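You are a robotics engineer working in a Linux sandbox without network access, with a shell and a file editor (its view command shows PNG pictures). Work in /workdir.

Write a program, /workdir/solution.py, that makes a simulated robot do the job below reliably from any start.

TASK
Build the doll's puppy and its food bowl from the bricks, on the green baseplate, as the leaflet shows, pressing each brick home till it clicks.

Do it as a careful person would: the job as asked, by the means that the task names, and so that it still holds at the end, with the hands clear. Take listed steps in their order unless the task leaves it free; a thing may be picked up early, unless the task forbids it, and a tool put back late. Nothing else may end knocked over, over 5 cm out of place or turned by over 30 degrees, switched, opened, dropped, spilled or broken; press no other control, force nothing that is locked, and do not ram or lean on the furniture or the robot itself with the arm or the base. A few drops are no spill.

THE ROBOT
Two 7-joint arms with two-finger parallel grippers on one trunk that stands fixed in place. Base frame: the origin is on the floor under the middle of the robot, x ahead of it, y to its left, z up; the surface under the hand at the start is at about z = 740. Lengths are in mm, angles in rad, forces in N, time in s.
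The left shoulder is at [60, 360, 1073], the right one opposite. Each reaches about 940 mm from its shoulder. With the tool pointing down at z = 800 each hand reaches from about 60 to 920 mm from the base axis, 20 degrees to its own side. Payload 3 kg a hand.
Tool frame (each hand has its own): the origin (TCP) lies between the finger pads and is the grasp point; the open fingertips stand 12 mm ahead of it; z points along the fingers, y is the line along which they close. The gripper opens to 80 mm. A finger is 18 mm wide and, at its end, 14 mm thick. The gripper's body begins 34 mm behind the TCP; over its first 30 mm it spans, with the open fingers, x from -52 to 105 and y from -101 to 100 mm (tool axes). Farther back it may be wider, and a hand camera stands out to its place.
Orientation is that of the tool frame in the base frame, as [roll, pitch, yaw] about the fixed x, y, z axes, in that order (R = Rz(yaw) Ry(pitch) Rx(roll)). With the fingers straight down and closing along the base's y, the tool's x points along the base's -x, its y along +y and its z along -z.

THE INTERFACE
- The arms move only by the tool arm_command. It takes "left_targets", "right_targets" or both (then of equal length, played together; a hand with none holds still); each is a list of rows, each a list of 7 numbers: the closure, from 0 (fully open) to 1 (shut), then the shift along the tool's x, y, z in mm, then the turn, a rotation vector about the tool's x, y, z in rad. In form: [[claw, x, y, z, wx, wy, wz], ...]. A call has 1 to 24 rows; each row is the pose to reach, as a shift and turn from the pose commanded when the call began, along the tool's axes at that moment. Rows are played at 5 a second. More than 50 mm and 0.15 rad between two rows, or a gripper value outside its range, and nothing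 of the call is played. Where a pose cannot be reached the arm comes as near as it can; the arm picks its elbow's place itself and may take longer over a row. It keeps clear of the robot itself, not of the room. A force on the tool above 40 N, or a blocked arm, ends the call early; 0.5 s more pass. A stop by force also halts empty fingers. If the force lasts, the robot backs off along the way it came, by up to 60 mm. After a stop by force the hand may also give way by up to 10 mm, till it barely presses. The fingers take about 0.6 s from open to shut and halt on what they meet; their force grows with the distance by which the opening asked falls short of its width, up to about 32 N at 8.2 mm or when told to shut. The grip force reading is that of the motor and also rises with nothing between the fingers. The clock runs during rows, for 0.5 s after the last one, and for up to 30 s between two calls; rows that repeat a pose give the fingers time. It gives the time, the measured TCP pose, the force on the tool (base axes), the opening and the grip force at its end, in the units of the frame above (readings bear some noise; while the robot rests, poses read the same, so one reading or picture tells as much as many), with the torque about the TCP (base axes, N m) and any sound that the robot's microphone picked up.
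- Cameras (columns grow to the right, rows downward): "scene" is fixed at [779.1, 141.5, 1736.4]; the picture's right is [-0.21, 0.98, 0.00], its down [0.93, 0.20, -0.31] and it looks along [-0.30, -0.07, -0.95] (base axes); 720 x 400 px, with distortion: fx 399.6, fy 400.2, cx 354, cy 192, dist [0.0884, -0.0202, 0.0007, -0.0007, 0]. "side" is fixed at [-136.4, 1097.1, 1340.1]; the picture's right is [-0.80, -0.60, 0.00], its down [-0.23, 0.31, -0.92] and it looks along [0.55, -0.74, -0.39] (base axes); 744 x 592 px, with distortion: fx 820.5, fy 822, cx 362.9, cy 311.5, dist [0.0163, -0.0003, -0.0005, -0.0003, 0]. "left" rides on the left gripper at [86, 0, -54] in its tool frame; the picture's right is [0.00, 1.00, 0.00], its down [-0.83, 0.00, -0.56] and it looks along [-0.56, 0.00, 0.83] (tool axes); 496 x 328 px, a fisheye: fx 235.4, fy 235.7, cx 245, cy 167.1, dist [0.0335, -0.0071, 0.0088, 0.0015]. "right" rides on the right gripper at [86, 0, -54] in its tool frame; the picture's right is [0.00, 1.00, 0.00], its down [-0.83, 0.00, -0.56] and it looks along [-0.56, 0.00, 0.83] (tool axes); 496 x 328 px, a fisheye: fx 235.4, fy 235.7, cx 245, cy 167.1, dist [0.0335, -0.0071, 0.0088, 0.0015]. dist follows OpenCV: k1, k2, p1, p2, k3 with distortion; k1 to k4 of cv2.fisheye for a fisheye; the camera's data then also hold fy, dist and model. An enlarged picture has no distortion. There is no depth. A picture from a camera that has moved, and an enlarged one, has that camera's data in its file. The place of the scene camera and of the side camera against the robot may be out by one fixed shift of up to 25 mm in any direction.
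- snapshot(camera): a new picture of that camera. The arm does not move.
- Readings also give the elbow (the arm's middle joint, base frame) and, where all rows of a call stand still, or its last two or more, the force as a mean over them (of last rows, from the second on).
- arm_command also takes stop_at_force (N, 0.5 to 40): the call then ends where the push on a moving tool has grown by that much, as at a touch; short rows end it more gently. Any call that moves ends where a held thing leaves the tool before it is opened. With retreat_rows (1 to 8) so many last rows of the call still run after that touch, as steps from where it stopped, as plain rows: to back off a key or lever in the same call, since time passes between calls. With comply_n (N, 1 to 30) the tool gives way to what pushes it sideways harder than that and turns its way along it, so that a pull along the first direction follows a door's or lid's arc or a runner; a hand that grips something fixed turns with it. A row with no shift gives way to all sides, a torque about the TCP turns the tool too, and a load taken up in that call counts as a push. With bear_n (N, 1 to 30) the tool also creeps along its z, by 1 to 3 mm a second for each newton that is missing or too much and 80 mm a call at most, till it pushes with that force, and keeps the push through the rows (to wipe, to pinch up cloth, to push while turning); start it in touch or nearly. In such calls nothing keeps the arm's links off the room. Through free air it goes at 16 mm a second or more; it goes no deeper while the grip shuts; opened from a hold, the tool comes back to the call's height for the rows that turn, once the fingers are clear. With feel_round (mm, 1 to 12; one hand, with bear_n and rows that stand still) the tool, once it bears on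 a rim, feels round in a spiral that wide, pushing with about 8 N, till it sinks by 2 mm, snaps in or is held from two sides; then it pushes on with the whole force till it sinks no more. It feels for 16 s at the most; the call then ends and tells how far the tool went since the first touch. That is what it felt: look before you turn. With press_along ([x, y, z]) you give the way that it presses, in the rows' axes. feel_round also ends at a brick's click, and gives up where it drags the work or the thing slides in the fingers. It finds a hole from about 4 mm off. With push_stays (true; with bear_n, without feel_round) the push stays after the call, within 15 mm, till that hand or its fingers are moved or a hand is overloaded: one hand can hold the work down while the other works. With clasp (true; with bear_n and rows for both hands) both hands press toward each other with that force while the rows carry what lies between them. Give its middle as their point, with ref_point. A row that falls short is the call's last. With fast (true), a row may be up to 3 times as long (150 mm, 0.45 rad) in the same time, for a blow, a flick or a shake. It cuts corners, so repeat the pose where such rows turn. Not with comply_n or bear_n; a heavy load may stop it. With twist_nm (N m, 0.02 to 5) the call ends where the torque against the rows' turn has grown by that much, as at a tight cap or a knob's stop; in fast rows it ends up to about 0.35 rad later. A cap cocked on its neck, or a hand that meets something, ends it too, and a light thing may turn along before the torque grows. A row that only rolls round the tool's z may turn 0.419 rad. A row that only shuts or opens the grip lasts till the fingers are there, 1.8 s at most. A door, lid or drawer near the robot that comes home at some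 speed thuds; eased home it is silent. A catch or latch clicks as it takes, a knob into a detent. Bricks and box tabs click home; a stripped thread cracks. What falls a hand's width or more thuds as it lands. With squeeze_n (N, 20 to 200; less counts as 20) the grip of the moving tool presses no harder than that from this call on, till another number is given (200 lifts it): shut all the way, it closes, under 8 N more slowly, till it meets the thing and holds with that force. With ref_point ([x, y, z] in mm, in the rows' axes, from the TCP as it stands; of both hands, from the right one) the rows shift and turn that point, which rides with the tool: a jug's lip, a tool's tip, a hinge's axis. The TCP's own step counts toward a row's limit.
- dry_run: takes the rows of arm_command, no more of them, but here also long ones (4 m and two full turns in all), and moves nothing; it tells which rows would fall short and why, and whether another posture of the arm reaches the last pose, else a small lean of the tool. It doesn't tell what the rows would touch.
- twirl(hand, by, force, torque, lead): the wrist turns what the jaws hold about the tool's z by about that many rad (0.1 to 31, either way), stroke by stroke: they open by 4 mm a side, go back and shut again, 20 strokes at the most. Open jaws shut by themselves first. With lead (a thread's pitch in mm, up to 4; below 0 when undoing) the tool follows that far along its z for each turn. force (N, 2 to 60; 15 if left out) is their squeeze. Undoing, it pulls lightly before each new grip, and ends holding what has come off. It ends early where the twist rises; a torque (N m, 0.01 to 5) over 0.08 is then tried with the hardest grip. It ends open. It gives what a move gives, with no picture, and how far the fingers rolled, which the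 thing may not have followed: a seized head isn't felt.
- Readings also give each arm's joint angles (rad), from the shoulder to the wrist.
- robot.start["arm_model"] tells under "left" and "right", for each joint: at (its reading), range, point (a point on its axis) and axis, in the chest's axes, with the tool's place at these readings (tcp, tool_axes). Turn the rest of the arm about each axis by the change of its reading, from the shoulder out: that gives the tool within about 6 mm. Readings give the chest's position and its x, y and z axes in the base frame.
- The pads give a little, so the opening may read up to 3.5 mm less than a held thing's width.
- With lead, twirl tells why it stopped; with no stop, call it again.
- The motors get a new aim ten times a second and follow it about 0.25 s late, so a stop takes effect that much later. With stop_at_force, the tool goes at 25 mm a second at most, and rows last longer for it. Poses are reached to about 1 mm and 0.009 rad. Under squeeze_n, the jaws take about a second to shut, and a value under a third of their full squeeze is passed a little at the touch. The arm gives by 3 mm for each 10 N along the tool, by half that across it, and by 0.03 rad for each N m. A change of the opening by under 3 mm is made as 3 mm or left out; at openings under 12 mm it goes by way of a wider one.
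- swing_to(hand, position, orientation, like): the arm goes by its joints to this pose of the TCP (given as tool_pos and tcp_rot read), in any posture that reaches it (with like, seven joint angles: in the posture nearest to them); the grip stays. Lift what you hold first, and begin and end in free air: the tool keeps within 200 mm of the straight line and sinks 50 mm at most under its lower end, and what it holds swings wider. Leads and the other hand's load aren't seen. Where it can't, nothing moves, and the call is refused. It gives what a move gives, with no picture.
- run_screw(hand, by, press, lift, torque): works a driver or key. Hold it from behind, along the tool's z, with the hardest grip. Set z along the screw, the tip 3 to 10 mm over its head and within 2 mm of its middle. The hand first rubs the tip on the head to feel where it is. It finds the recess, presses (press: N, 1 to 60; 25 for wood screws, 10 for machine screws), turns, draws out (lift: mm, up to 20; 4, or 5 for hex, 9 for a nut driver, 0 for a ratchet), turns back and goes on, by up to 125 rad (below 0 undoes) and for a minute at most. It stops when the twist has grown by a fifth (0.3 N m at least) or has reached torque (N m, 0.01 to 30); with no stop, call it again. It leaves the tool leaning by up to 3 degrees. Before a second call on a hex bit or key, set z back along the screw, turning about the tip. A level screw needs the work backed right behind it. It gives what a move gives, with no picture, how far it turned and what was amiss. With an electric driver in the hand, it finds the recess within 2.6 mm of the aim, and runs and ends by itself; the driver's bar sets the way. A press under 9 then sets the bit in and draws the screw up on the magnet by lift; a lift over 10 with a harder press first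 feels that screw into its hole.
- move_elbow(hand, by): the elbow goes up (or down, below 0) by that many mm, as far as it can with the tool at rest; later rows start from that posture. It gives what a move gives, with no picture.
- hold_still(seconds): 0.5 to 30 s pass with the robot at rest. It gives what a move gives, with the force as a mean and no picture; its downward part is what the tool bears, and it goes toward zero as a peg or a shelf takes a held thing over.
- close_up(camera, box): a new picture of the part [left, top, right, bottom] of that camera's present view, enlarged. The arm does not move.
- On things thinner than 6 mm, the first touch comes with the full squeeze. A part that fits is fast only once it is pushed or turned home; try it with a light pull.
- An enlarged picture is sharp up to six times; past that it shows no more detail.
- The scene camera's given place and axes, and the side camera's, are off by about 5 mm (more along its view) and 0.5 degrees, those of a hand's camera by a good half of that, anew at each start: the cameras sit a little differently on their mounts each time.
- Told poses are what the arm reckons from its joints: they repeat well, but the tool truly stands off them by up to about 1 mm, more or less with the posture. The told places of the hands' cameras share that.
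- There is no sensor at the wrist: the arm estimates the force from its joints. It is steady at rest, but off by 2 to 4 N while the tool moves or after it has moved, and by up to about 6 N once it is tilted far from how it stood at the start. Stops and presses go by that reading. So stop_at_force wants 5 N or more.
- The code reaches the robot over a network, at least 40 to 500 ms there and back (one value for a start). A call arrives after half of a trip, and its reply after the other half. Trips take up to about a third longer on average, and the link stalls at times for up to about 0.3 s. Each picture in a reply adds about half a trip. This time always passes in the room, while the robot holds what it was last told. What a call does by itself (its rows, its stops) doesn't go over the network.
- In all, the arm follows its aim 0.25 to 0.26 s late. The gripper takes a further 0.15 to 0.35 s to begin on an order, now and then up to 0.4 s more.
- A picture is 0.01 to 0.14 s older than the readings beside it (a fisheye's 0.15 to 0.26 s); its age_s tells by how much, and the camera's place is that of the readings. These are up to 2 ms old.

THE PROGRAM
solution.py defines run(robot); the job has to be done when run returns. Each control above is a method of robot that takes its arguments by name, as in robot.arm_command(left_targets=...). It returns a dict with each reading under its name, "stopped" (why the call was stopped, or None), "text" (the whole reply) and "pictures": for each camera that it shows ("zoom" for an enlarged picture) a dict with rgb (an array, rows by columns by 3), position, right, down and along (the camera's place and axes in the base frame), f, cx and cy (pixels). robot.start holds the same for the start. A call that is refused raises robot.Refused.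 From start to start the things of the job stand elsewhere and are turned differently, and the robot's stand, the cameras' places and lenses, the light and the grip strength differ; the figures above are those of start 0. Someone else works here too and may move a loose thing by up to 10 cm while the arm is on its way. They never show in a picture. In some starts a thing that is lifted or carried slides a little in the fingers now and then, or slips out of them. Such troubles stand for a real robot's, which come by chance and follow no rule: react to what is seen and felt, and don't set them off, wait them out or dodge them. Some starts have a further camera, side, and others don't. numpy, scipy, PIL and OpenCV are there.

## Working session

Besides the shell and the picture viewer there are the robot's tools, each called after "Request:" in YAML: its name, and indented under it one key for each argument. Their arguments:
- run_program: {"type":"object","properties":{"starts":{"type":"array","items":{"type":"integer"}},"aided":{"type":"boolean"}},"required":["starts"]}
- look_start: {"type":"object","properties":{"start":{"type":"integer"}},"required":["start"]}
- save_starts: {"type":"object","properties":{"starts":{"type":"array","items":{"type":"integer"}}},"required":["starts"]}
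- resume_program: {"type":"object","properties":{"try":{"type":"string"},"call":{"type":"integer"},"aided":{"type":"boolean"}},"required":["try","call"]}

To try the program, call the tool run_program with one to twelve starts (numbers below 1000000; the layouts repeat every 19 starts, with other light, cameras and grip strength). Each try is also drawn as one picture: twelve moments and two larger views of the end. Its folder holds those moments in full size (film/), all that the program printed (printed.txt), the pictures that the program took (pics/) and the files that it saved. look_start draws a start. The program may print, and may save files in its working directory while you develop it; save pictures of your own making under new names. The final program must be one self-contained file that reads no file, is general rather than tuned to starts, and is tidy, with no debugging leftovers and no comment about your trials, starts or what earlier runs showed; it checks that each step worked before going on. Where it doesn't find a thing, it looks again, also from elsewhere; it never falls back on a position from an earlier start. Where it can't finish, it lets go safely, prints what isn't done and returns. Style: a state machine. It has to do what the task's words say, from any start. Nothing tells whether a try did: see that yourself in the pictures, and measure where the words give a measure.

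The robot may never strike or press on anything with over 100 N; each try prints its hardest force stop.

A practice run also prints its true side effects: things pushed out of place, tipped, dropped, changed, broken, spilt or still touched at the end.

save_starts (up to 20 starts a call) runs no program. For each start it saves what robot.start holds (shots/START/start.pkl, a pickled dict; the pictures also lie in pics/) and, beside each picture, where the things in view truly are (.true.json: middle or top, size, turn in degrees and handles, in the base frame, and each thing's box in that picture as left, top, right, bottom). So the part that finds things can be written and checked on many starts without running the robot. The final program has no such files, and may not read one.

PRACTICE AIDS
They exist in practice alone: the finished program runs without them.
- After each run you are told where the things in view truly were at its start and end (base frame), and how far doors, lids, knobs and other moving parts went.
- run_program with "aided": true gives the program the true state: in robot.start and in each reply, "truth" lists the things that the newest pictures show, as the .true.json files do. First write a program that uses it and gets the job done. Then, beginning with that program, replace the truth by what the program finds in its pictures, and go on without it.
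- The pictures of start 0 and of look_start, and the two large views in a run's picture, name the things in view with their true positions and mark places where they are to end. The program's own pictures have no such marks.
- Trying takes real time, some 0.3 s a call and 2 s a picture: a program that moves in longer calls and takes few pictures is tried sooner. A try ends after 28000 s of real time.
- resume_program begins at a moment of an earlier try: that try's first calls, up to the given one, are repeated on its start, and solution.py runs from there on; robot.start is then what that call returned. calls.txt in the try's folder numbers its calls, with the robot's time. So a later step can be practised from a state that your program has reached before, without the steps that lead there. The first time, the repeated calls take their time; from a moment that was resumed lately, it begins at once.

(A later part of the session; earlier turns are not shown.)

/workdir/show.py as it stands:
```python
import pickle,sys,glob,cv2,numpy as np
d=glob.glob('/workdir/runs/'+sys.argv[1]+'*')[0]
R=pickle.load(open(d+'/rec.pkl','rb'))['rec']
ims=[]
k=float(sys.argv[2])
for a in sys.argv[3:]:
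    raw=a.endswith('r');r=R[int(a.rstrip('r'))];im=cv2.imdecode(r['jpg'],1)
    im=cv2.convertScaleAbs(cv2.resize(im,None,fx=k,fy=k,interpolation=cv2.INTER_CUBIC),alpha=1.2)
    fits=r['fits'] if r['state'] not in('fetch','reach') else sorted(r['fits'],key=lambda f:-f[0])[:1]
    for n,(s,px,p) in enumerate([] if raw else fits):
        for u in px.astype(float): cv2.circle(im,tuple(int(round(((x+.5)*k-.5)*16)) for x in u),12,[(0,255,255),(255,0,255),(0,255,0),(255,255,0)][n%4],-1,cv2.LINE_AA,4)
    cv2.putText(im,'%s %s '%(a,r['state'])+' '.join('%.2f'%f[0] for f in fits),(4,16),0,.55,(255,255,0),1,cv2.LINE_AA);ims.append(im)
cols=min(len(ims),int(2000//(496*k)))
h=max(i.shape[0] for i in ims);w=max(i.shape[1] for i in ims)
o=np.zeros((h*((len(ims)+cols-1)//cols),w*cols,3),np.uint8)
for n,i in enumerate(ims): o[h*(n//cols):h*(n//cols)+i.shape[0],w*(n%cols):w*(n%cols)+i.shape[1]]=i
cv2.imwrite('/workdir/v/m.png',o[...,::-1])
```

View /workdir/v/m.png

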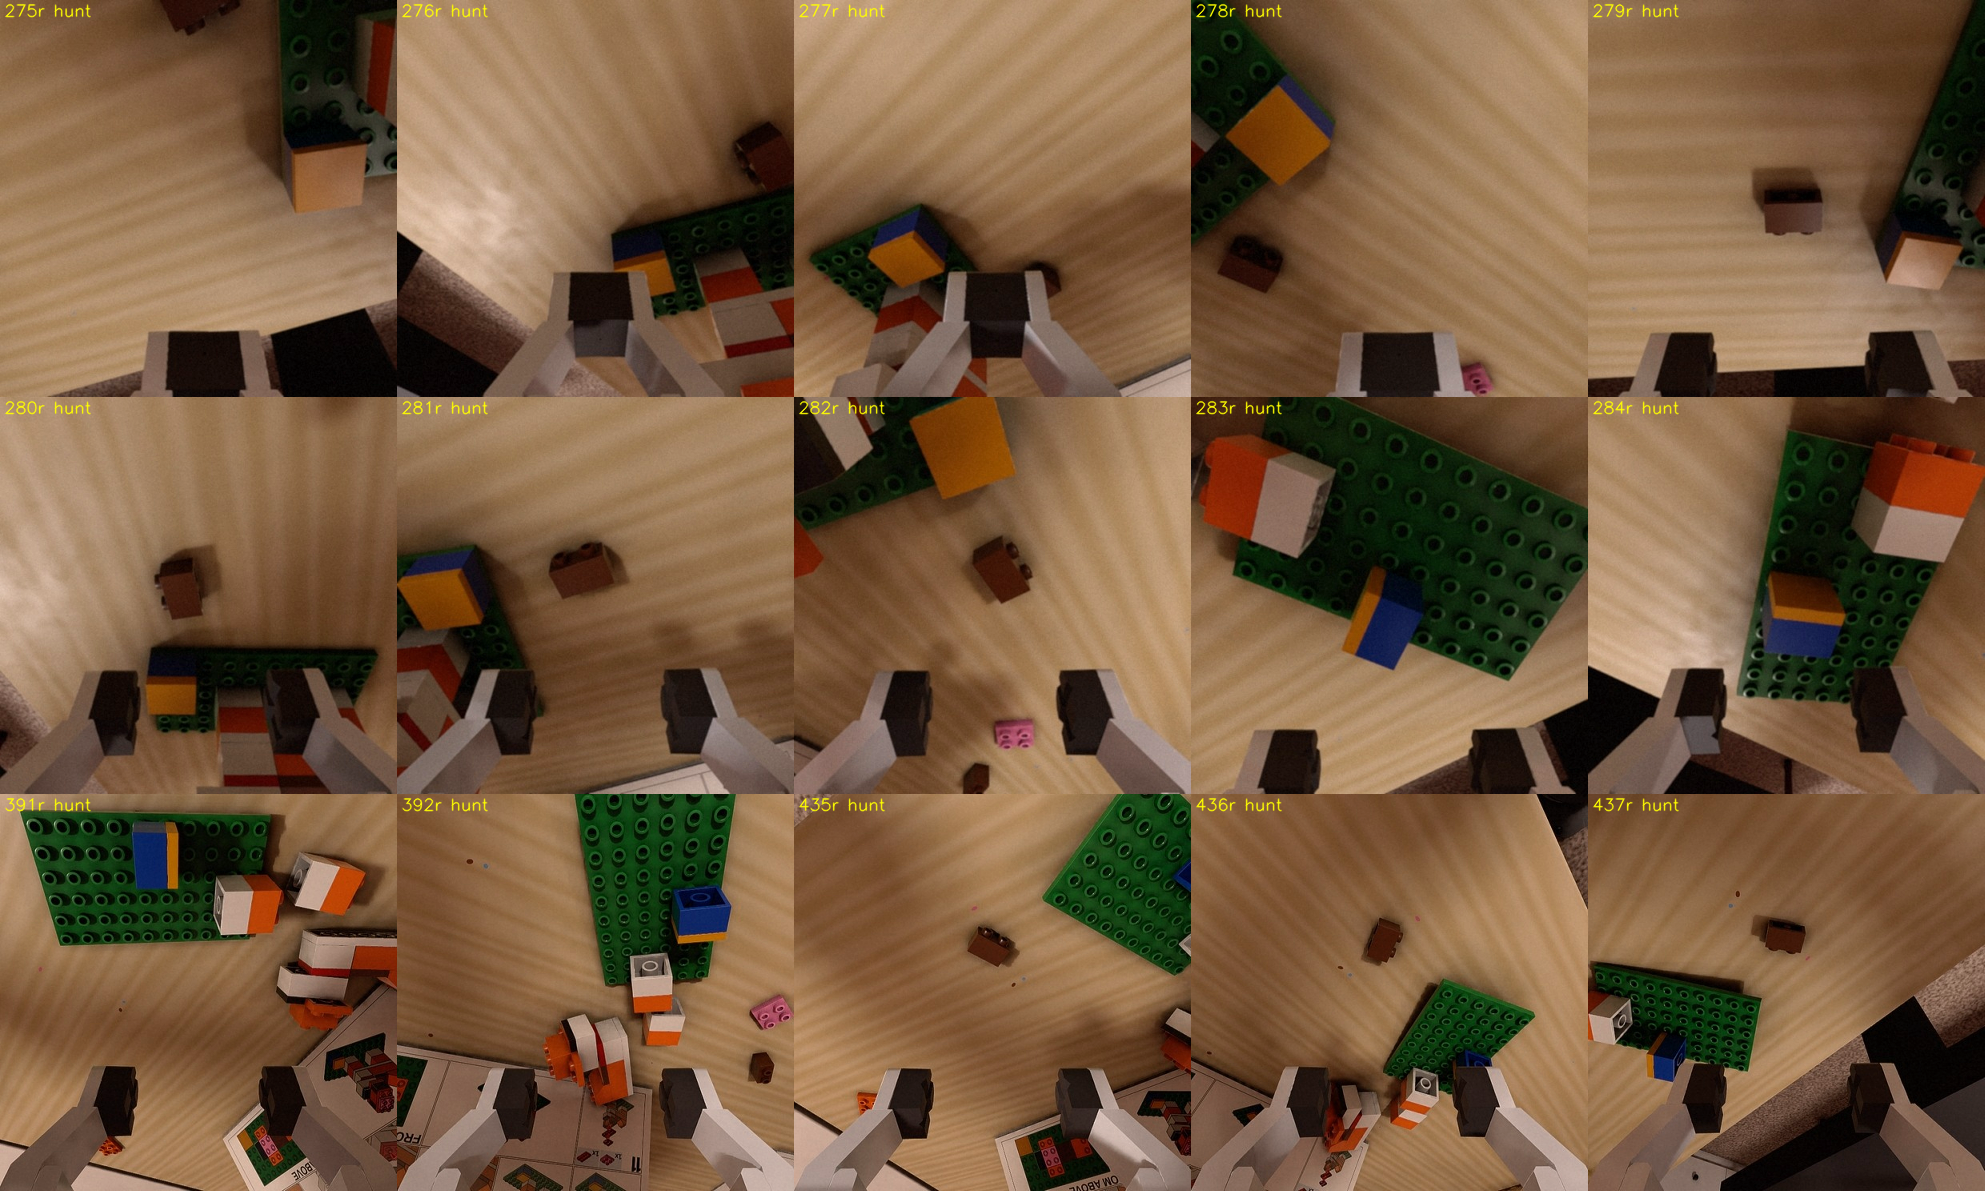

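```bash
cd /workdir && echo S12; awk '$1>=755 && $1<=800' runs/028_start12/log.txt | cut -c1-200 | grep -v sight | sed -n 1,22p; echo S14; grep "RESCUE\|JOB\|HUNT y" runs/028_start14/log.txt | awk '$1>=279 && $1<=480' | cut -c1-170; echo S9;  awk '$1>=668 && $1<=715' runs/028_start9/log.txt | cut -c1-200 | sed -n 1,34p
```

```text
S12
 758.8    cmd r 24  [416.1, -161.7, 845.0] F [0.6, 0.4, 0.9] w 46.7 j 0.2 0.1 0.3 2.7 -0.1 0.4 1.4
 761.0    cmd r 8  [423.3, -90.8, 795.6] F [-0.2, 0.0, 1.4] w 46.7 j 0.4 0.3 0.2 2.5 -0.2 0.3 1.9
 761.0    seen pic 195 orange sloped brick 0.61 [423.1 -90.2 740.0 | 119.4] expected [422.9 -90.7 740.0 | 119.8]
 762.4    cmd r 2  [423.2, -90.7, 781.6] F [0.0, -0.7, 0.8] w 46.7 j 0.5 0.4 0.1 2.5 -0.2 0.3 1.9
 762.4 GRASP (real 848 call 563)
 764.2    cmd r 2 {'stop_at_force': 9} [423.2, -91.0, 758.4] F [0.0, 0.0, 0.1] w 46.7 j 0.5 0.4 0.1 2.5 -0.2 0.2 1.8
 766.1    cmd r 1  [423.1, -90.5, 758.6] F [-0.3, 0.2, 0.0] w 30.9 j 0.5 0.4 0.1 2.5 -0.2 0.2 1.8 pic 196:0.71
 766.1    TAKEN [ 0.49  0.   -1.04  0.   -1.47  0.  ] z 1.14
 766.1 APPROACH (real 851 call 566)
 769.3    cmd r 13  [469.8, 3.5, 851.8] F [-0.8, -0.9, -0.7] w 30.9 j 0.4 0.4 0.3 2.2 -0.2 0.6 0.9
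 769.3 DROP at [469.8 3.5 851.8 | -1.7]
 770.5    cmd r 1  [469.6, 3.5, 851.7] F [-1.2, -0.3, -0.7] w 57.0 j 0.4 0.4 0.3 2.2 -0.2 0.6 0.9
 771.2    cmd r 1  [469.6, 3.5, 851.8] F [-1.2, -0.4, -0.7] w 57.0 j 0.4 0.4 0.3 2.2 -0.2 0.6 0.9 heard: thud
 772.8    cmd r 1  [469.6, 3.5, 851.8] F [-1.2, -0.3, -0.7] w 0.0 j 0.4 0.4 0.3 2.2 -0.2 0.6 0.9
 772.8 PRINT approach: DROP 11 orange sloped brick from [469.6 3.5 851.8 | -1.3]
 772.8 RECOVER (real 857 call 570)
 776.0    cmd r 2  [469.8, 3.8, 887.1] F [0.0, 0.6, -0.3] w 0.0 j 0.4 0.3 0.3 2.2 -0.2 0.6 0.9
 777.8    cmd r 6  [379.7, 3.4, 1060.5] F [-0.2, -0.4, -0.2] w 0.0 j 0.4 -0.2 0.4 2.3 0.1 1.0 0.8
 777.8    base [531.4 94.1 740.0 | -97.0]
 777.8 HUNT (real 864 call 578)
 784.4    cmd r 24  [379.5, -480.0, 1060.1] F [0.8, 0.7, -0.1] w 0.0 j -0.0 -0.7 -0.3 2.7 -0.2 1.1 -0.2
 785.4    cmd r 2  [379.8, -500.1, 1060.9] F [0.5, 1.3, -0.7] w 0.0 j -0.1 -0.7 -0.3 2.7 -0.2 1.1 -0.2
S14
 301.8    HUNT yellow 2x2 tile at [533. -14.] pics 103.. -> [535.3 -14.0 747.0 | 22.3] tilt 179 score 0.78
 301.8    RESCUE tilt 179 -> 126 lean 1/54 side 0.00 share 0.33 shove 0
 301.8    JOB right yellow 2x2 tile [537.4 -19.6 754.9 | 112.3] seat None spot [409.9 -136.1 756.9 | -30.0] cost 970 grip 920 w 31 open 46 slack 174
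 343.0    HUNT yellow 2x2 tile at [ 411. -137.] pics 107.. -> [406.2 -144.1 746.6 | -120.1] tilt 180 score 0.76
 343.0    RESCUE tilt 180 -> 126 lean 0/54 side 0.00 share 0.33 shove 0
 343.0    JOB right yellow 2x2 tile [403.2 -149.3 754.5 | 59.9] seat None spot [409.9 -136.1 756.9 | -120.0] cost 953 grip 919 w 31 open 46 slack 110
 384.8    HUNT yellow 2x2 tile at [ 410. -136.] pics 111.. -> [406.8 -141.0 746.6 | 150.3] tilt 180 score 0.78
 384.8    RESCUE tilt 180 -> 126 lean 0/54 side 0.00 share 0.33 shove 0
 384.8    JOB right yellow 2x2 tile [403.8 -146.2 754.6 | 60.3] seat None spot [409.9 -136.1 756.9 | 150.0] cost 954 grip 920 w 31 open 46 slack 111
 429.9    HUNT yellow 2x2 tile at [ 410. -136.] pics 115.. -> [406.7 -140.8 746.9 | 148.7] tilt 180 score 0.76
 429.9    RESCUE tilt 180 -> 126 lean 0/54 side 0.00 share 0.33 shove 0
 429.9    JOB right yellow 2x2 tile [403.6 -145.9 754.8 | 58.7] seat None spot [409.9 -136.1 756.9 | 150.0] cost 954 grip 920 w 31 open 46 slack 112
 472.3    HUNT yellow 2x2 tile at [ 410. -135.] pics 119.. -> [406.9 -140.7 746.5 | 150.0] tilt 180 score 0.78
 472.3    RESCUE tilt 180 -> 126 lean 0/54 side 0.00 share 0.33 shove 0
 472.3    JOB right yellow 2x2 tile [403.9 -145.9 754.4 | 60.0] seat None spot [409.9 -136.1 756.9 | 150.0] cost 954 grip 920 w 31 open 46 slack 111
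S9
 668.6    cmd l 2  [633.5, 116.5, 829.5] F [-1.8, -1.6, 0.9] w 30.7 j 0.1 0.6 0.3 1.9 -0.3 0.7 -2.4
 669.6    cmd l 2  [634.2, 115.4, 829.3] F [-3.1, -1.2, 0.6] w 30.7 j 0.1 0.6 0.3 1.9 -0.3 0.7 -2.4
 670.7    cmd l 2  [633.5, 115.5, 828.5] F [-1.1, -2.2, 0.5] w 30.7 j 0.1 0.6 0.3 1.9 -0.3 0.7 -2.4
 671.8    cmd l 2  [633.7, 116.6, 829.4] F [-1.1, -1.3, 0.2] w 30.7 j 0.1 0.6 0.3 1.9 -0.3 0.7 -2.4
 672.8    cmd l 2  [633.7, 116.6, 829.3] F [-1.1, -1.3, 0.2] w 30.7 j 0.1 0.6 0.3 1.9 -0.3 0.7 -2.4
 673.9    cmd l 2  [633.3, 115.6, 829.3] F [-1.5, 0.2, 1.5] w 30.7 j 0.1 0.6 0.3 1.9 -0.3 0.7 -2.4
 675.0    cmd l 2  [633.3, 115.7, 829.3] F [-1.4, 0.2, 1.6] w 30.7 j 0.1 0.6 0.3 1.9 -0.3 0.7 -2.4
 675.0    ALIGNED 9 [-0.4  -0.3   5.43 -3.08  2.33 -0.16]
 675.0 PRESS (real 743 call 462)
 676.2    cmd l 3  [633.6, 115.4, 828.3] F [-1.6, 0.1, 3.0] w 30.7 j 0.1 0.6 0.3 1.9 -0.3 0.7 -2.4
 676.2    SUNK 2.4 [-0.11 -0.64  4.43 -3.08  0.33 -0.17] clicks 0 F 3.0 gap 4.5
 676.2    sight err [-0.3  -0.62  4.35 -2.18  0.08  0.25] held [-0.46 -0.08  0.86  0.27  2.61  0.03] gap 4.6 seat [-0.2  -0.35  0.71  1.69 -2.31  1.16] pic 168:0.67 168:0.77
 678.0    cmd l 4  [634.2, 115.3, 828.1] F [-2.7, -1.0, 10.1] w 30.7 j 0.1 0.6 0.3 1.9 -0.3 0.7 -2.4
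 678.0    SUNK 4.0 [ 0.32 -0.77  4.15 -0.18 -2.92 -0.76] clicks 0 F 10.1 gap 3.9
 679.4    cmd l 4  [634.3, 115.3, 828.0] F [-5.3, 0.1, 18.1] w 30.7 j 0.1 0.6 0.3 1.9 -0.3 0.7 -2.4
 679.4    SUNK 4.0 [ 0.42 -0.77  4.05  0.82 -2.92 -0.76] clicks 0 F 18.1 gap 3.8
 680.9    cmd l 4  [634.4, 115.2, 827.7] F [-6.4, 1.5, 26.2] w 30.7 j 0.1 0.6 0.3 1.9 -0.3 0.7 -2.4
 680.9    SUNK 4.0 [ 0.53 -0.9   3.75 -0.17 -4.92 -2.76] clicks 0 F 26.2 gap 3.4
 682.5    cmd l 4  [635.1, 116.0, 822.6] F [-0.8, -1.5, 3.6] w 30.7 j 0.1 0.6 0.3 1.9 -0.3 0.7 -2.4 heard: click stopped in row 4 (left hand): the force on the tool passed its limit at 40 N (the readi
 682.5 PRINT press: the left hand was stopped in row 4 (left hand): the force on the tool passed its limit at 40 N (the readings are from after the stop); the commanded pose is now the measured one
 682.5 RECOVER (real 754 call 468)
 686.5    cmd l 1  [634.6, 115.7, 822.3] F [-0.9, -0.2, 1.4] w 37.7 j 0.1 0.6 0.3 1.9 -0.3 0.7 -2.4
 687.6    cmd l 2  [634.3, 116.1, 857.1] F [-2.0, -0.9, 0.0] w 37.7 j 0.1 0.6 0.4 1.9 -0.3 0.7 -2.4
 693.1    cmd l 24  [513.9, 225.8, 1059.4] F [0.7, -3.2, -2.0] w 37.7 j 0.1 -0.2 0.2 2.3 0.0 1.0 0.3
 694.0    cmd l 1  [514.1, 225.8, 1059.6] F [0.5, -1.0, -2.1] w 37.7 j 0.1 -0.2 0.2 2.3 0.0 1.0 0.2
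 694.0    base [620.1 114.6 740.0 | -172.7]
 694.0 CHOOSE (real 767 call 478)
 694.0    JOB right red 2x2 plate [503.7 -286.3 753.7 | 89.1] seat 10 spot False cost 43 grip 0 w 32 open 47 slack 127
 694.0 REACH (real 770 call 478)
 702.7    cmd l 15  [379.0, 499.4, 1059.3] F [-0.1, -1.7, 1.0] w 37.7 j -0.2 -0.6 -0.2 2.7 -0.1 1.1 -0.3
 707.1    cmd r 18  [503.5, -285.9, 791.5] F [0.1, 1.1, 0.3] w 46.8 j -0.0 0.3 0.2 2.5 -0.2 0.3 -1.3
 707.1    seen pic 173 red 2x2 plate 0.84 [504.1 -285.8 740.0 | -0.8] expected [503.7 -286.3 740.0 | -0.9]
 708.4    cmd r 2  [503.7, -285.9, 778.0] F [0.4, 2.0, 0.1] w 46.8 j 0.0 0.4 0.1 2.5 -0.2 0.2 -1.2
 708.4 GRASP (real 778 call 482)
```

```bash
cd /workdir && echo S15; awk '$1>=1170 && $1<=1262' runs/028_start15/log.txt | cut -c1-190 | grep -v "cmd . [0-9][0-9] "; echo S16; grep "JOB\|HUNT \|PRINT\|TAKEN" runs/028_start16/log.txt | awk '$1>=780 && $1<=980' | cut -c1-170
```

```text
S15
1173.7    cmd l 5  [670.2, 50.4, 897.5] F [0.8, 0.7, 1.1] w 30.9 j 0.2 0.6 0.3 1.7 -0.2 0.9 -2.7
1173.7    sight err [-0.45 -0.17 36.47  0.69 -5.66  1.24] held [ 0.05 -0.18  0.19 -0.8  -0.35 -0.18] gap 37.1 seat [-0.08  0.25  0.32 -4.45  0.54  0.85] pic 273:0.70 274:0.79 274:0.70
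1173.7 ALIGN (real 1256 call 800)
1175.9    cmd l 3 {'stop_at_force': 9} [672.2, 50.3, 886.6] F [0.1, 1.4, 0.5] w 30.9 j 0.2 0.6 0.3 1.6 -0.2 0.9 -2.7
1175.9    sight err [ 1.52  0.09 25.18  0.76 -3.07  1.83] held [ 0.07 -0.23  0.2  -2.46 -0.29 -0.14] gap 24.0 seat [ 0.03  0.23  0.71 -3.53  0.54  0.31] pic 275:0.78 275:0.68
1177.6    cmd l 3 {'stop_at_force': 9} [672.5, 49.9, 871.1] F [0.4, 0.7, 1.2] w 30.9 j 0.3 0.7 0.3 1.6 -0.2 0.8 -2.7
1177.6    sight err [ 1.7  -0.45  9.76  0.18 -5.75  1.2 ] held [ 0.11 -0.15  0.18  0.23 -0.69  0.  ] gap 8.6 seat [-0.12  0.48  0.6  -3.52  0.73 -0.93] pic 276:0.76 276:0.73
1179.0    cmd l 2 {'stop_at_force': 9} [672.1, 50.3, 866.5] F [0.2, 1.2, 1.3] w 30.9 j 0.3 0.7 0.3 1.6 -0.2 0.9 -2.7
1179.0    sight err [1.15 0.06 5.09 0.64 4.48 1.34] held [ 0.1  -0.09  0.15  2.01 -0.69 -0.33] gap 4.4 seat [ 0.04  0.41  0.69 -3.51  0.27  0.6 ] pic 277:0.75 277:0.76
1180.3    cmd l 2  [671.3, 49.4, 866.7] F [0.4, 0.9, 1.2] w 30.9 j 0.3 0.7 0.3 1.6 -0.2 0.9 -2.7
1181.3    cmd l 2  [671.6, 51.2, 866.6] F [0.9, 0.7, 0.6] w 30.9 j 0.2 0.7 0.3 1.6 -0.2 0.9 -2.7
1182.5    cmd l 2  [670.6, 50.5, 866.7] F [1.2, 0.9, 0.6] w 30.9 j 0.2 0.7 0.3 1.6 -0.2 0.9 -2.7
1183.5    cmd l 2  [671.1, 50.1, 866.7] F [1.6, 0.4, 0.7] w 30.9 j 0.3 0.7 0.3 1.6 -0.2 0.9 -2.7
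1184.6    cmd l 2  [671.1, 50.1, 866.8] F [1.3, 0.0, 0.6] w 30.9 j 0.3 0.7 0.3 1.6 -0.2 0.9 -2.7
1184.6    ALIGNED 16 [ 0.18 -0.27  5.39  0.64  4.48  1.34]
1184.6 PRESS (real 1266 call 811)
1185.8    cmd l 3  [670.4, 49.3, 865.1] F [1.6, 0.2, 1.6] w 30.9 j 0.3 0.7 0.3 1.6 -0.2 0.9 -2.7
1185.8    SUNK 2.4 [-0.4  -1.15  3.69  0.63  4.48 -0.66] clicks 0 F 1.6 gap 3.9
1185.8    sight err [-0.44 -1.14  3.57  1.23  2.78  0.94] held [ 0.1  -0.07  0.14  3.17 -0.79 -0.52] gap 3.8 seat [ 0.05  0.48  0.81 -4.04 -0.43 -1.2 ] pic 278:0.75 278:0.75
1187.3    cmd l 2  [670.1, 49.7, 865.1] F [1.6, -0.2, 4.2] w 30.9 j 0.3 0.7 0.3 1.6 -0.2 0.9 -2.7
1187.3    SUNK 1.5 [-0.77 -0.78  3.56  1.23  1.78  0.94] clicks 0 F 4.2 gap 4.0
1188.3    cmd l 2  [670.4, 49.8, 864.9] F [1.9, -0.7, 6.0] w 30.9 j 0.3 0.7 0.3 1.6 -0.2 0.8 -2.7
1188.3    SUNK 1.5 [-0.49 -0.65  3.36  1.23  1.78  2.94] clicks 0 F 6.0 gap 3.7
1189.4    cmd l 2  [670.6, 49.8, 864.8] F [0.5, -0.2, 9.7] w 30.9 j 0.3 0.7 0.3 1.6 -0.2 0.9 -2.7
1189.4    SUNK 1.5 [-0.25 -0.58  3.25  3.23 -0.22  2.93] clicks 0 F 9.7 gap 3.4
1190.4    cmd l 2  [670.8, 49.7, 864.7] F [0.4, 0.2, 11.2] w 30.9 j 0.3 0.7 0.3 1.6 -0.2 0.9 -2.7
1190.4    SUNK 1.5 [-0.04 -0.66  3.15  3.23 -0.22  2.93] clicks 0 F 11.2 gap 3.2
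1191.9    cmd l 4  [670.7, 50.5, 863.4] F [1.1, 0.1, 1.8] w 30.9 j 0.2 0.7 0.3 1.6 -0.2 0.9 -2.7
1191.9    SUNK -4.7 [-0.3   0.09  1.87  1.23  2.78  0.94] clicks 0 F 1.8 gap 2.0
1191.9    sight err [-0.17 -0.06  2.4   0.31 -2.26  2.96] held [ 0.07 -0.06  0.13  2.7  -0.59 -0.28] gap 2.5 seat [-0.13  0.36  0.27 -9.56  0.7  -2.97] pic 279:0.77 279:0.71
1193.4    cmd l 3  [670.5, 50.8, 866.4] F [1.1, 0.3, 0.0] w 30.9 j 0.2 0.7 0.3 1.6 -0.2 0.9 -2.7
1193.4    SUNK -3.7 [-0.41  0.2   5.4   0.31 -2.26  4.96] clicks 0 F 0.0 gap 5.7
1193.4 PRINT press: the puppy is not where it was pic 280:0.77 280:0.31
1193.4 RECOVER (real 1280 call 821)
1197.0    cmd l 2  [669.9, 50.1, 901.9] F [0.6, 0.5, 1.9] w 30.9 j 0.2 0.6 0.3 1.6 -0.2 0.9 -2.7
1204.1    cmd l 4  [579.9, 51.7, 1060.0] F [1.3, 0.3, 0.0] w 30.9 j 0.6 0.2 -0.1 1.9 0.0 1.1 0.5
1204.1    base [648.6 70.0 740.0 | -97.3]
1204.1    stock [648.6 70.0 740.0 | -97.3] missing ['brown 1x2 brick'] 3
1204.1 APPROACH (real 1295 call 830)
1213.6    cmd l 4  [673.4, 50.9, 898.5] F [1.5, 0.5, 1.1] w 30.9 j 0.2 0.6 0.3 1.6 -0.2 0.9 -2.7
1213.6 PRINT approach: the baseplate is not where it was pic 285:0.40
1213.6 RECOVER (real 1304 call 833)
1217.3    cmd l 2  [673.4, 50.2, 933.4] F [1.4, 0.5, 0.8] w 30.9 j 0.2 0.6 0.3 1.6 -0.2 1.0 -2.7
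1224.6    cmd l 6  [633.7, -59.0, 1059.3] F [1.5, 0.6, -0.1] w 30.9 j 0.8 0.5 -0.2 1.3 0.1 1.3 0.6
1224.6    base [649.1 70.7 740.0 | -97.4]
1224.6    stock [649.1 70.7 740.0 | -97.4] missing ['brown 1x2 brick'] 3
1224.6 APPROACH (real 1320 call 842)
1234.8    cmd l 6  [674.2, 50.9, 897.6] F [0.9, 1.0, 0.7] w 30.9 j 0.2 0.6 0.3 1.6 -0.2 0.9 -2.7
1234.8    sight err [ 3.52  1.13 35.84  1.28 14.81  1.91] held [ 0.06 -0.21  0.2  -1.69 -0.1  -0.06] gap 32.3 seat [ 0.94 -1.24  1.07  9.13  2.22 -2.84] pic 290:0.44 291:0.80 291:0.42
1234.8 ALIGN (real 1330 call 846)
1236.9    cmd l 3 {'stop_at_force': 9} [672.1, 50.1, 887.2] F [0.4, -0.3, 1.0] w 30.9 j 0.2 0.6 0.3 1.7 -0.2 0.9 -2.7
1236.9    sight err [ 2.3  -0.38 24.15 -1.87  6.79  3.04] held [ 0.07 -0.14  0.18  0.39 -0.72 -0.62] gap 21.9 seat [ 0.52 -1.66  2.29 18.19  2.73 -4.55] pic 292:0.76 292:0.42
1238.6    cmd l 3 {'stop_at_force': 9} [670.9, 50.4, 873.1] F [1.5, 0.3, 1.2] w 30.9 j 0.2 0.7 0.3 1.7 -0.2 0.8 -2.7
1238.6    sight err [ 1.05 -0.26  8.93  5.93  7.32 -1.7 ] held [ 0.13 -0.13  0.18  0.87 -0.69 -0.02] gap 8.0 seat [ 0.42 -1.5   3.39 26.18 -0.12 -7.07] pic 293:0.77 293:0.60
1239.9    cmd l 2 {'stop_at_force': 9} [670.5, 51.2, 869.3] F [1.7, 0.0, 1.8] w 30.9 j 0.2 0.7 0.3 1.7 -0.2 0.8 -2.7
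1239.9    sight err [ 0.6   0.2   5.21 -1.    1.52 -1.98] held [ 0.09 -0.11  0.14  0.97 -0.39 -0.36] gap 4.7 seat [ 0.24 -1.44  3.25 25.49 -0.07 -7.29] pic 294:0.73 294:0.67
1241.3    cmd l 2  [670.5, 51.2, 869.5] F [1.6, 0.0, 1.8] w 30.9 j 0.2 0.7 0.3 1.7 -0.2 0.8 -2.7
1242.3    cmd l 2  [669.6, 50.4, 869.5] F [1.4, 0.0, 1.6] w 30.9 j 0.2 0.7 0.3 1.7 -0.2 0.8 -2.7
1243.3    cmd l 2  [670.5, 51.0, 869.7] F [1.4, 0.1, 1.3] w 30.9 j 0.2 0.7 0.3 1.7 -0.2 0.8 -2.7
1244.4    cmd l 2  [670.0, 51.3, 869.6] F [1.2, -0.3, 1.8] w 30.9 j 0.2 0.7 0.3 1.7 -0.2 0.8 -2.7
1245.4    cmd l 2  [668.8, 51.5, 868.9] F [1.0, 0.0, 1.4] w 30.9 j 0.2 0.7 0.3 1.7 -0.2 0.8 -2.7
1245.4    ALIGNED 16 [-1.12  0.27  4.81 -1.    1.52 -1.98]
1245.4 PRESS (real 1341 call 857)
1246.5    cmd l 2  [668.8, 51.4, 867.7] F [1.1, 0.4, 1.8] w 30.9 j 0.2 0.7 0.3 1.7 -0.2 0.8 -2.7
1246.5    SUNK 1.8 [-1.11  0.17  3.61 -1.    1.52 -1.98] clicks 0 F 1.8 gap 4.3
1246.5    sight err [  1.36   0.69   4.79  -1.31 -21.24  10.2 ] held [ 0.08 -0.15  0.14 -0.21 -0.17 -0.01] gap 3.9 seat [  0.72  -3.95   2.08   1.55   0.43 -19.1 ] pic 295:0.78 295:0.49
1247.8    cmd l 2  [668.9, 51.5, 866.0] F [0.9, 0.5, 1.9] w 30.9 j 0.2 0.7 0.3 1.7 -0.2 0.8 -2.7
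1247.8    SUNK 1.5 [  1.45   0.8    3.09  -1.31 -21.24  10.2 ] clicks 0 F 1.9 gap 2.1
1248.8    cmd l 2  [669.0, 51.3, 864.9] F [0.7, 0.3, 2.7] w 30.9 j 0.2 0.7 0.3 1.7 -0.2 0.8 -2.7
1248.8    SUNK 1.5 [  1.57   0.62   1.99  -1.31 -21.24  10.2 ] clicks 0 F 2.7 gap 1.0
1249.9    cmd l 2  [668.8, 51.4, 864.9] F [1.6, -0.7, 5.4] w 30.9 j 0.2 0.7 0.3 1.7 -0.2 0.8 -2.7
1249.9    SUNK 1.5 [  1.38   0.69   1.98  -1.32 -22.24  10.2 ] clicks 0 F 5.4 gap 1.1
1250.9    cmd l 2  [669.0, 51.4, 864.8] F [0.8, -0.1, 8.5] w 30.9 j 0.2 0.7 0.3 1.7 -0.2 0.8 -2.7
1250.9    SUNK 1.5 [  1.58   0.72   1.88  -1.32 -22.24  10.2 ] clicks 0 F 8.5 gap 0.9
1252.0    cmd l 2  [669.1, 51.4, 864.8] F [0.0, 0.0, 10.4] w 30.9 j 0.2 0.7 0.3 1.7 -0.2 0.8 -2.7
1252.0    SUNK 1.5 [  1.68   0.73   1.88  -1.32 -22.24  10.2 ] clicks 0 F 10.4 gap 0.8
1253.0    cmd l 2  [669.2, 51.3, 864.8] F [-0.3, 0.4, 12.4] w 30.9 j 0.2 0.7 0.3 1.7 -0.2 0.8 -2.7
1253.0    SUNK 1.5 [  1.79   0.64   1.88  -1.32 -22.24  10.2 ] clicks 0 F 12.4 gap 0.7
1254.5    cmd l 4  [669.1, 51.4, 864.8] F [1.6, -0.8, 5.4] w 30.9 j 0.2 0.7 0.3 1.7 -0.2 0.8 -2.7
1254.5    SUNK -5.1 [  1.68   0.73   1.88  -1.32 -22.24  10.2 ] clicks 0 F 5.4 gap 0.8
1254.5    sight err [  1.61   0.8    3.07  -0.86 -30.17   7.76] held [ 0.11 -0.09  0.15  1.82 -0.27  0.  ] gap 2.0 seat [  0.82  -3.83   0.9   -4.36  -0.08 -16.64] pic 296:0.77 296:0.56
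1254.5 RELEASE (real 1355 call 867)
1255.8    cmd l 1  [668.9, 51.9, 863.5] F [1.3, 0.0, 1.0] w 39.1 j 0.2 0.7 0.3 1.7 -0.2 0.8 -2.7 heard: thud
1257.2    cmd l 4  [668.9, 52.4, 898.1] F [1.3, 0.2, 1.3] w 39.1 j 0.2 0.6 0.3 1.7 -0.2 0.9 -2.7
1257.2 VERIFY (real 1357 call 869)
1257.2 PRINT verify: the brown 1x2 brick does not sit on its seat pic 297:0.66 297:0.24
1257.2 RECOVER (real 1358 call 870)
1260.9    cmd l 2  [668.4, 52.9, 933.1] F [1.8, -0.9, 0.9] w 39.1 j 0.2 0.6 0.3 1.7 -0.2 0.9 -2.7
S16
 814.6 HUNT (real 836 call 510)
 844.7    HUNT orange sloped brick at [701. -43.] pics 175.. -> [688.4 -38.5 740.0 | 176.5] tilt 0 score 0.80
 844.7    JOB left orange sloped brick [724.0 -31.4 767.5 | 57.9] seat None spot [630.4 -54.0 740.0 | 176.5] cost 0 grip 0 w 0 open 0 slack 29
 896.5 HUNT (real 932 call 540)
 927.7    HUNT orange sloped brick at [647. -51.] pics 184.. -> [634.9 -52.5 740.0 | -170.3] tilt 0 score 0.74
 927.7    JOB left orange sloped brick [634.9 -52.5 758.5 | -170.3] seat 11 spot False cost 65 grip 0 w 32 open 47 slack 90
 968.5    TAKEN [ 0.53  0.   -0.48  0.   -7.79  0.  ] z 0.08
 973.9 PRINT approach: DROP 11 orange sloped brick from [633.8 -53.0 826.7 | -170.9]
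```

```bash
cd /workdir && python3 show.py 028_start15 1 273r 277r 279r 280r 285r 294r 297r 330r; awk '$1>=1020 && $1<=1172' runs/028_start15/log.txt | grep "SUNK\|heard\|JOB\|VERIFY\|ALIGNED\|CHOOSE" | cut -c1-170; echo; awk '$1>=1262' runs/028_start15/log.txt | grep "heard\|JOB\|ALIGNED" | cut -c1-200; ls runs/028_start15
```

```text
1066.7 CHOOSE (real 1148 call 721)
1066.7    JOB right black 1x2 tile [533.0 -34.0 753.7 | 89.8] seat 14 spot False cost 42 grip 4 w 32 open 47 slack 174
1101.3    ALIGNED 14 [-0.24  0.39  5.66 -5.08 -1.28 -1.26]
1102.6    SUNK 2.7 [-0.43  0.06  3.26 -5.09  0.72 -1.25] clicks 0 F -0.9 gap 3.5
1103.9    SUNK 1.5 [ 0.15  0.16  2.8  -4.96 -0.59 -0.52] clicks 0 F 1.9 gap 2.7
1105.0    SUNK 1.5 [ 0.25  0.17  2.5  -4.96 -0.59 -0.52] clicks 0 F 3.6 gap 2.3
1106.0    SUNK 1.5 [-0.1   0.53  0.7  -4.96 -0.59 -0.52] clicks 0 F 3.2 gap 0.8
1107.1    cmd r 2  [640.2, 26.7, 850.1] F [-0.8, 0.2, 3.6] w 30.9 j 0.6 0.7 -0.0 1.6 0.0 0.8 -0.9 heard: click
1107.1    SUNK 1.5 [ 0.08  0.51  0.01 -0.96  1.42 -0.49] clicks 1 F 3.6 gap -0.1
1108.1    SUNK -1.5 [-0.05  0.67  0.01 -2.96  1.42 -0.5 ] clicks 1 F 2.4 gap 0.0
1111.1 VERIFY (real 1194 call 756)
1111.1 CHOOSE (real 1195 call 757) pic 260:0.73 260:0.76
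1111.1    JOB left orange 2x2 brick [855.7 259.7 759.9 | -24.9] seat 15 spot False cost 116 grip 38 w 32 open 47 slack 27
1144.7    ALIGNED 15 [-0.02  0.07  5.39 -2.17  2.61  4.23]
1145.9    SUNK 2.4 [ 0.29  0.3   3.8  -2.18  0.61  2.23] clicks 0 F 1.4 gap 3.7
1147.7    SUNK 4.0 [ 0.14 -0.07  2.87 -0.55  1.78  2.85] clicks 0 F 8.1 gap 2.8
1149.1    cmd l 4  [640.5, 54.4, 862.2] F [0.7, 0.7, 9.4] w 30.9 j 0.2 0.7 0.3 1.6 -0.2 1.0 -2.7 heard: click
1149.1    SUNK 4.0 [ 0.11 -0.19 -0.22 -1.54 -1.22  5.04] clicks 1 F 9.4 gap -0.3
1150.3    SUNK -3.7 [ 0.28 -0.27 -0.23 -1.54  0.78  5.04] clicks 1 F 3.4 gap -0.3
1153.6 VERIFY (real 1236 call 788)
1153.6 CHOOSE (real 1237 call 789) pic 270:0.69 270:0.81
1153.6    JOB left brown 1x2 brick [677.9 277.3 758.5 | -57.2] seat 16 spot False cost 46 grip 4 w 32 open 47 slack 173

1286.5    JOB right brown 1x2 brick [715.2 -50.5 764.5 | 125.8] seat None spot [529.0 -22.0 748.3 | 120.0] cost 559 grip 475 w 23 open 31 slack 72
1347.3    JOB right brown 1x2 brick [536.6 -36.0 757.3 | 118.9] seat None spot [596.8 -130.3 742.8 | 90.0] cost 163 grip 103 w 31 open 46 slack 181
1397.5    JOB right brown 1x2 brick [596.8 -130.6 758.5 | -0.4] seat 16 spot False cost 46 grip 4 w 32 open 47 slack 180
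1434.0    ALIGNED 16 [-0.18 -0.62  4.87 -1.92 -2.6  -3.21]
1439.6    cmd r 2  [667.9, 49.9, 861.0] F [-0.1, 1.4, 2.8] w 30.9 j 0.5 0.8 0.2 1.4 -0.2 0.9 -2.3 heard: click
1444.0    JOB left brown 1x2 brick [700.7 436.7 758.5 | 16.9] seat 17 spot False cost 54 grip 4 w 32 open 47 slack 151
1475.3    ALIGNED 17 [ 0.06 -0.18  5.43 -0.84 -2.1  -0.62]
1481.0    cmd l 2  [613.4, 58.2, 860.6] F [1.0, -0.1, 6.9] w 30.9 j 0.6 0.5 -0.1 1.9 0.1 0.7 0.3 heard: click
1485.5    JOB right orange 2x4 plate [751.2 -19.4 753.7 | 109.6] seat 18 spot False cost 65 grip 0 w 32 open 47 slack 27
1521.6    ALIGNED 18 [ 0.34  0.18  4.99  0.9  -0.89 -3.94]
1528.7    cmd r 4  [640.5, 54.4, 875.0] F [-2.7, -2.5, 19.4] w 30.9 j 0.7 0.7 -0.1 1.5 0.1 0.9 0.7 heard: click
1533.8    JOB left pink 2x2 plate [543.9 70.6 753.7 | -20.3] seat None spot [533.8 -50.3 740.0 | -0.0] cost 88 grip 11 w 32 open 40 slack 170
1562.0    JOB right pink 2x2 plate [533.9 -50.2 753.7 | 89.7] seat 19 spot False cost 38 grip 0 w 32 open 47 slack 171
1594.7    ALIGNED 19 [ 0.35  0.09  5.08  2.25 -0.29  2.25]
1600.6    cmd r 4  [640.2, 54.7, 881.7] F [-1.6, -1.2, 14.3] w 30.9 j 0.4 0.8 0.3 1.5 -0.3 0.9 -2.2 heard: click
calls.txt
film
film.png
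log.txt
pics
printed.txt
rec.pkl
solution.py
states.pkl
stock.txt
```

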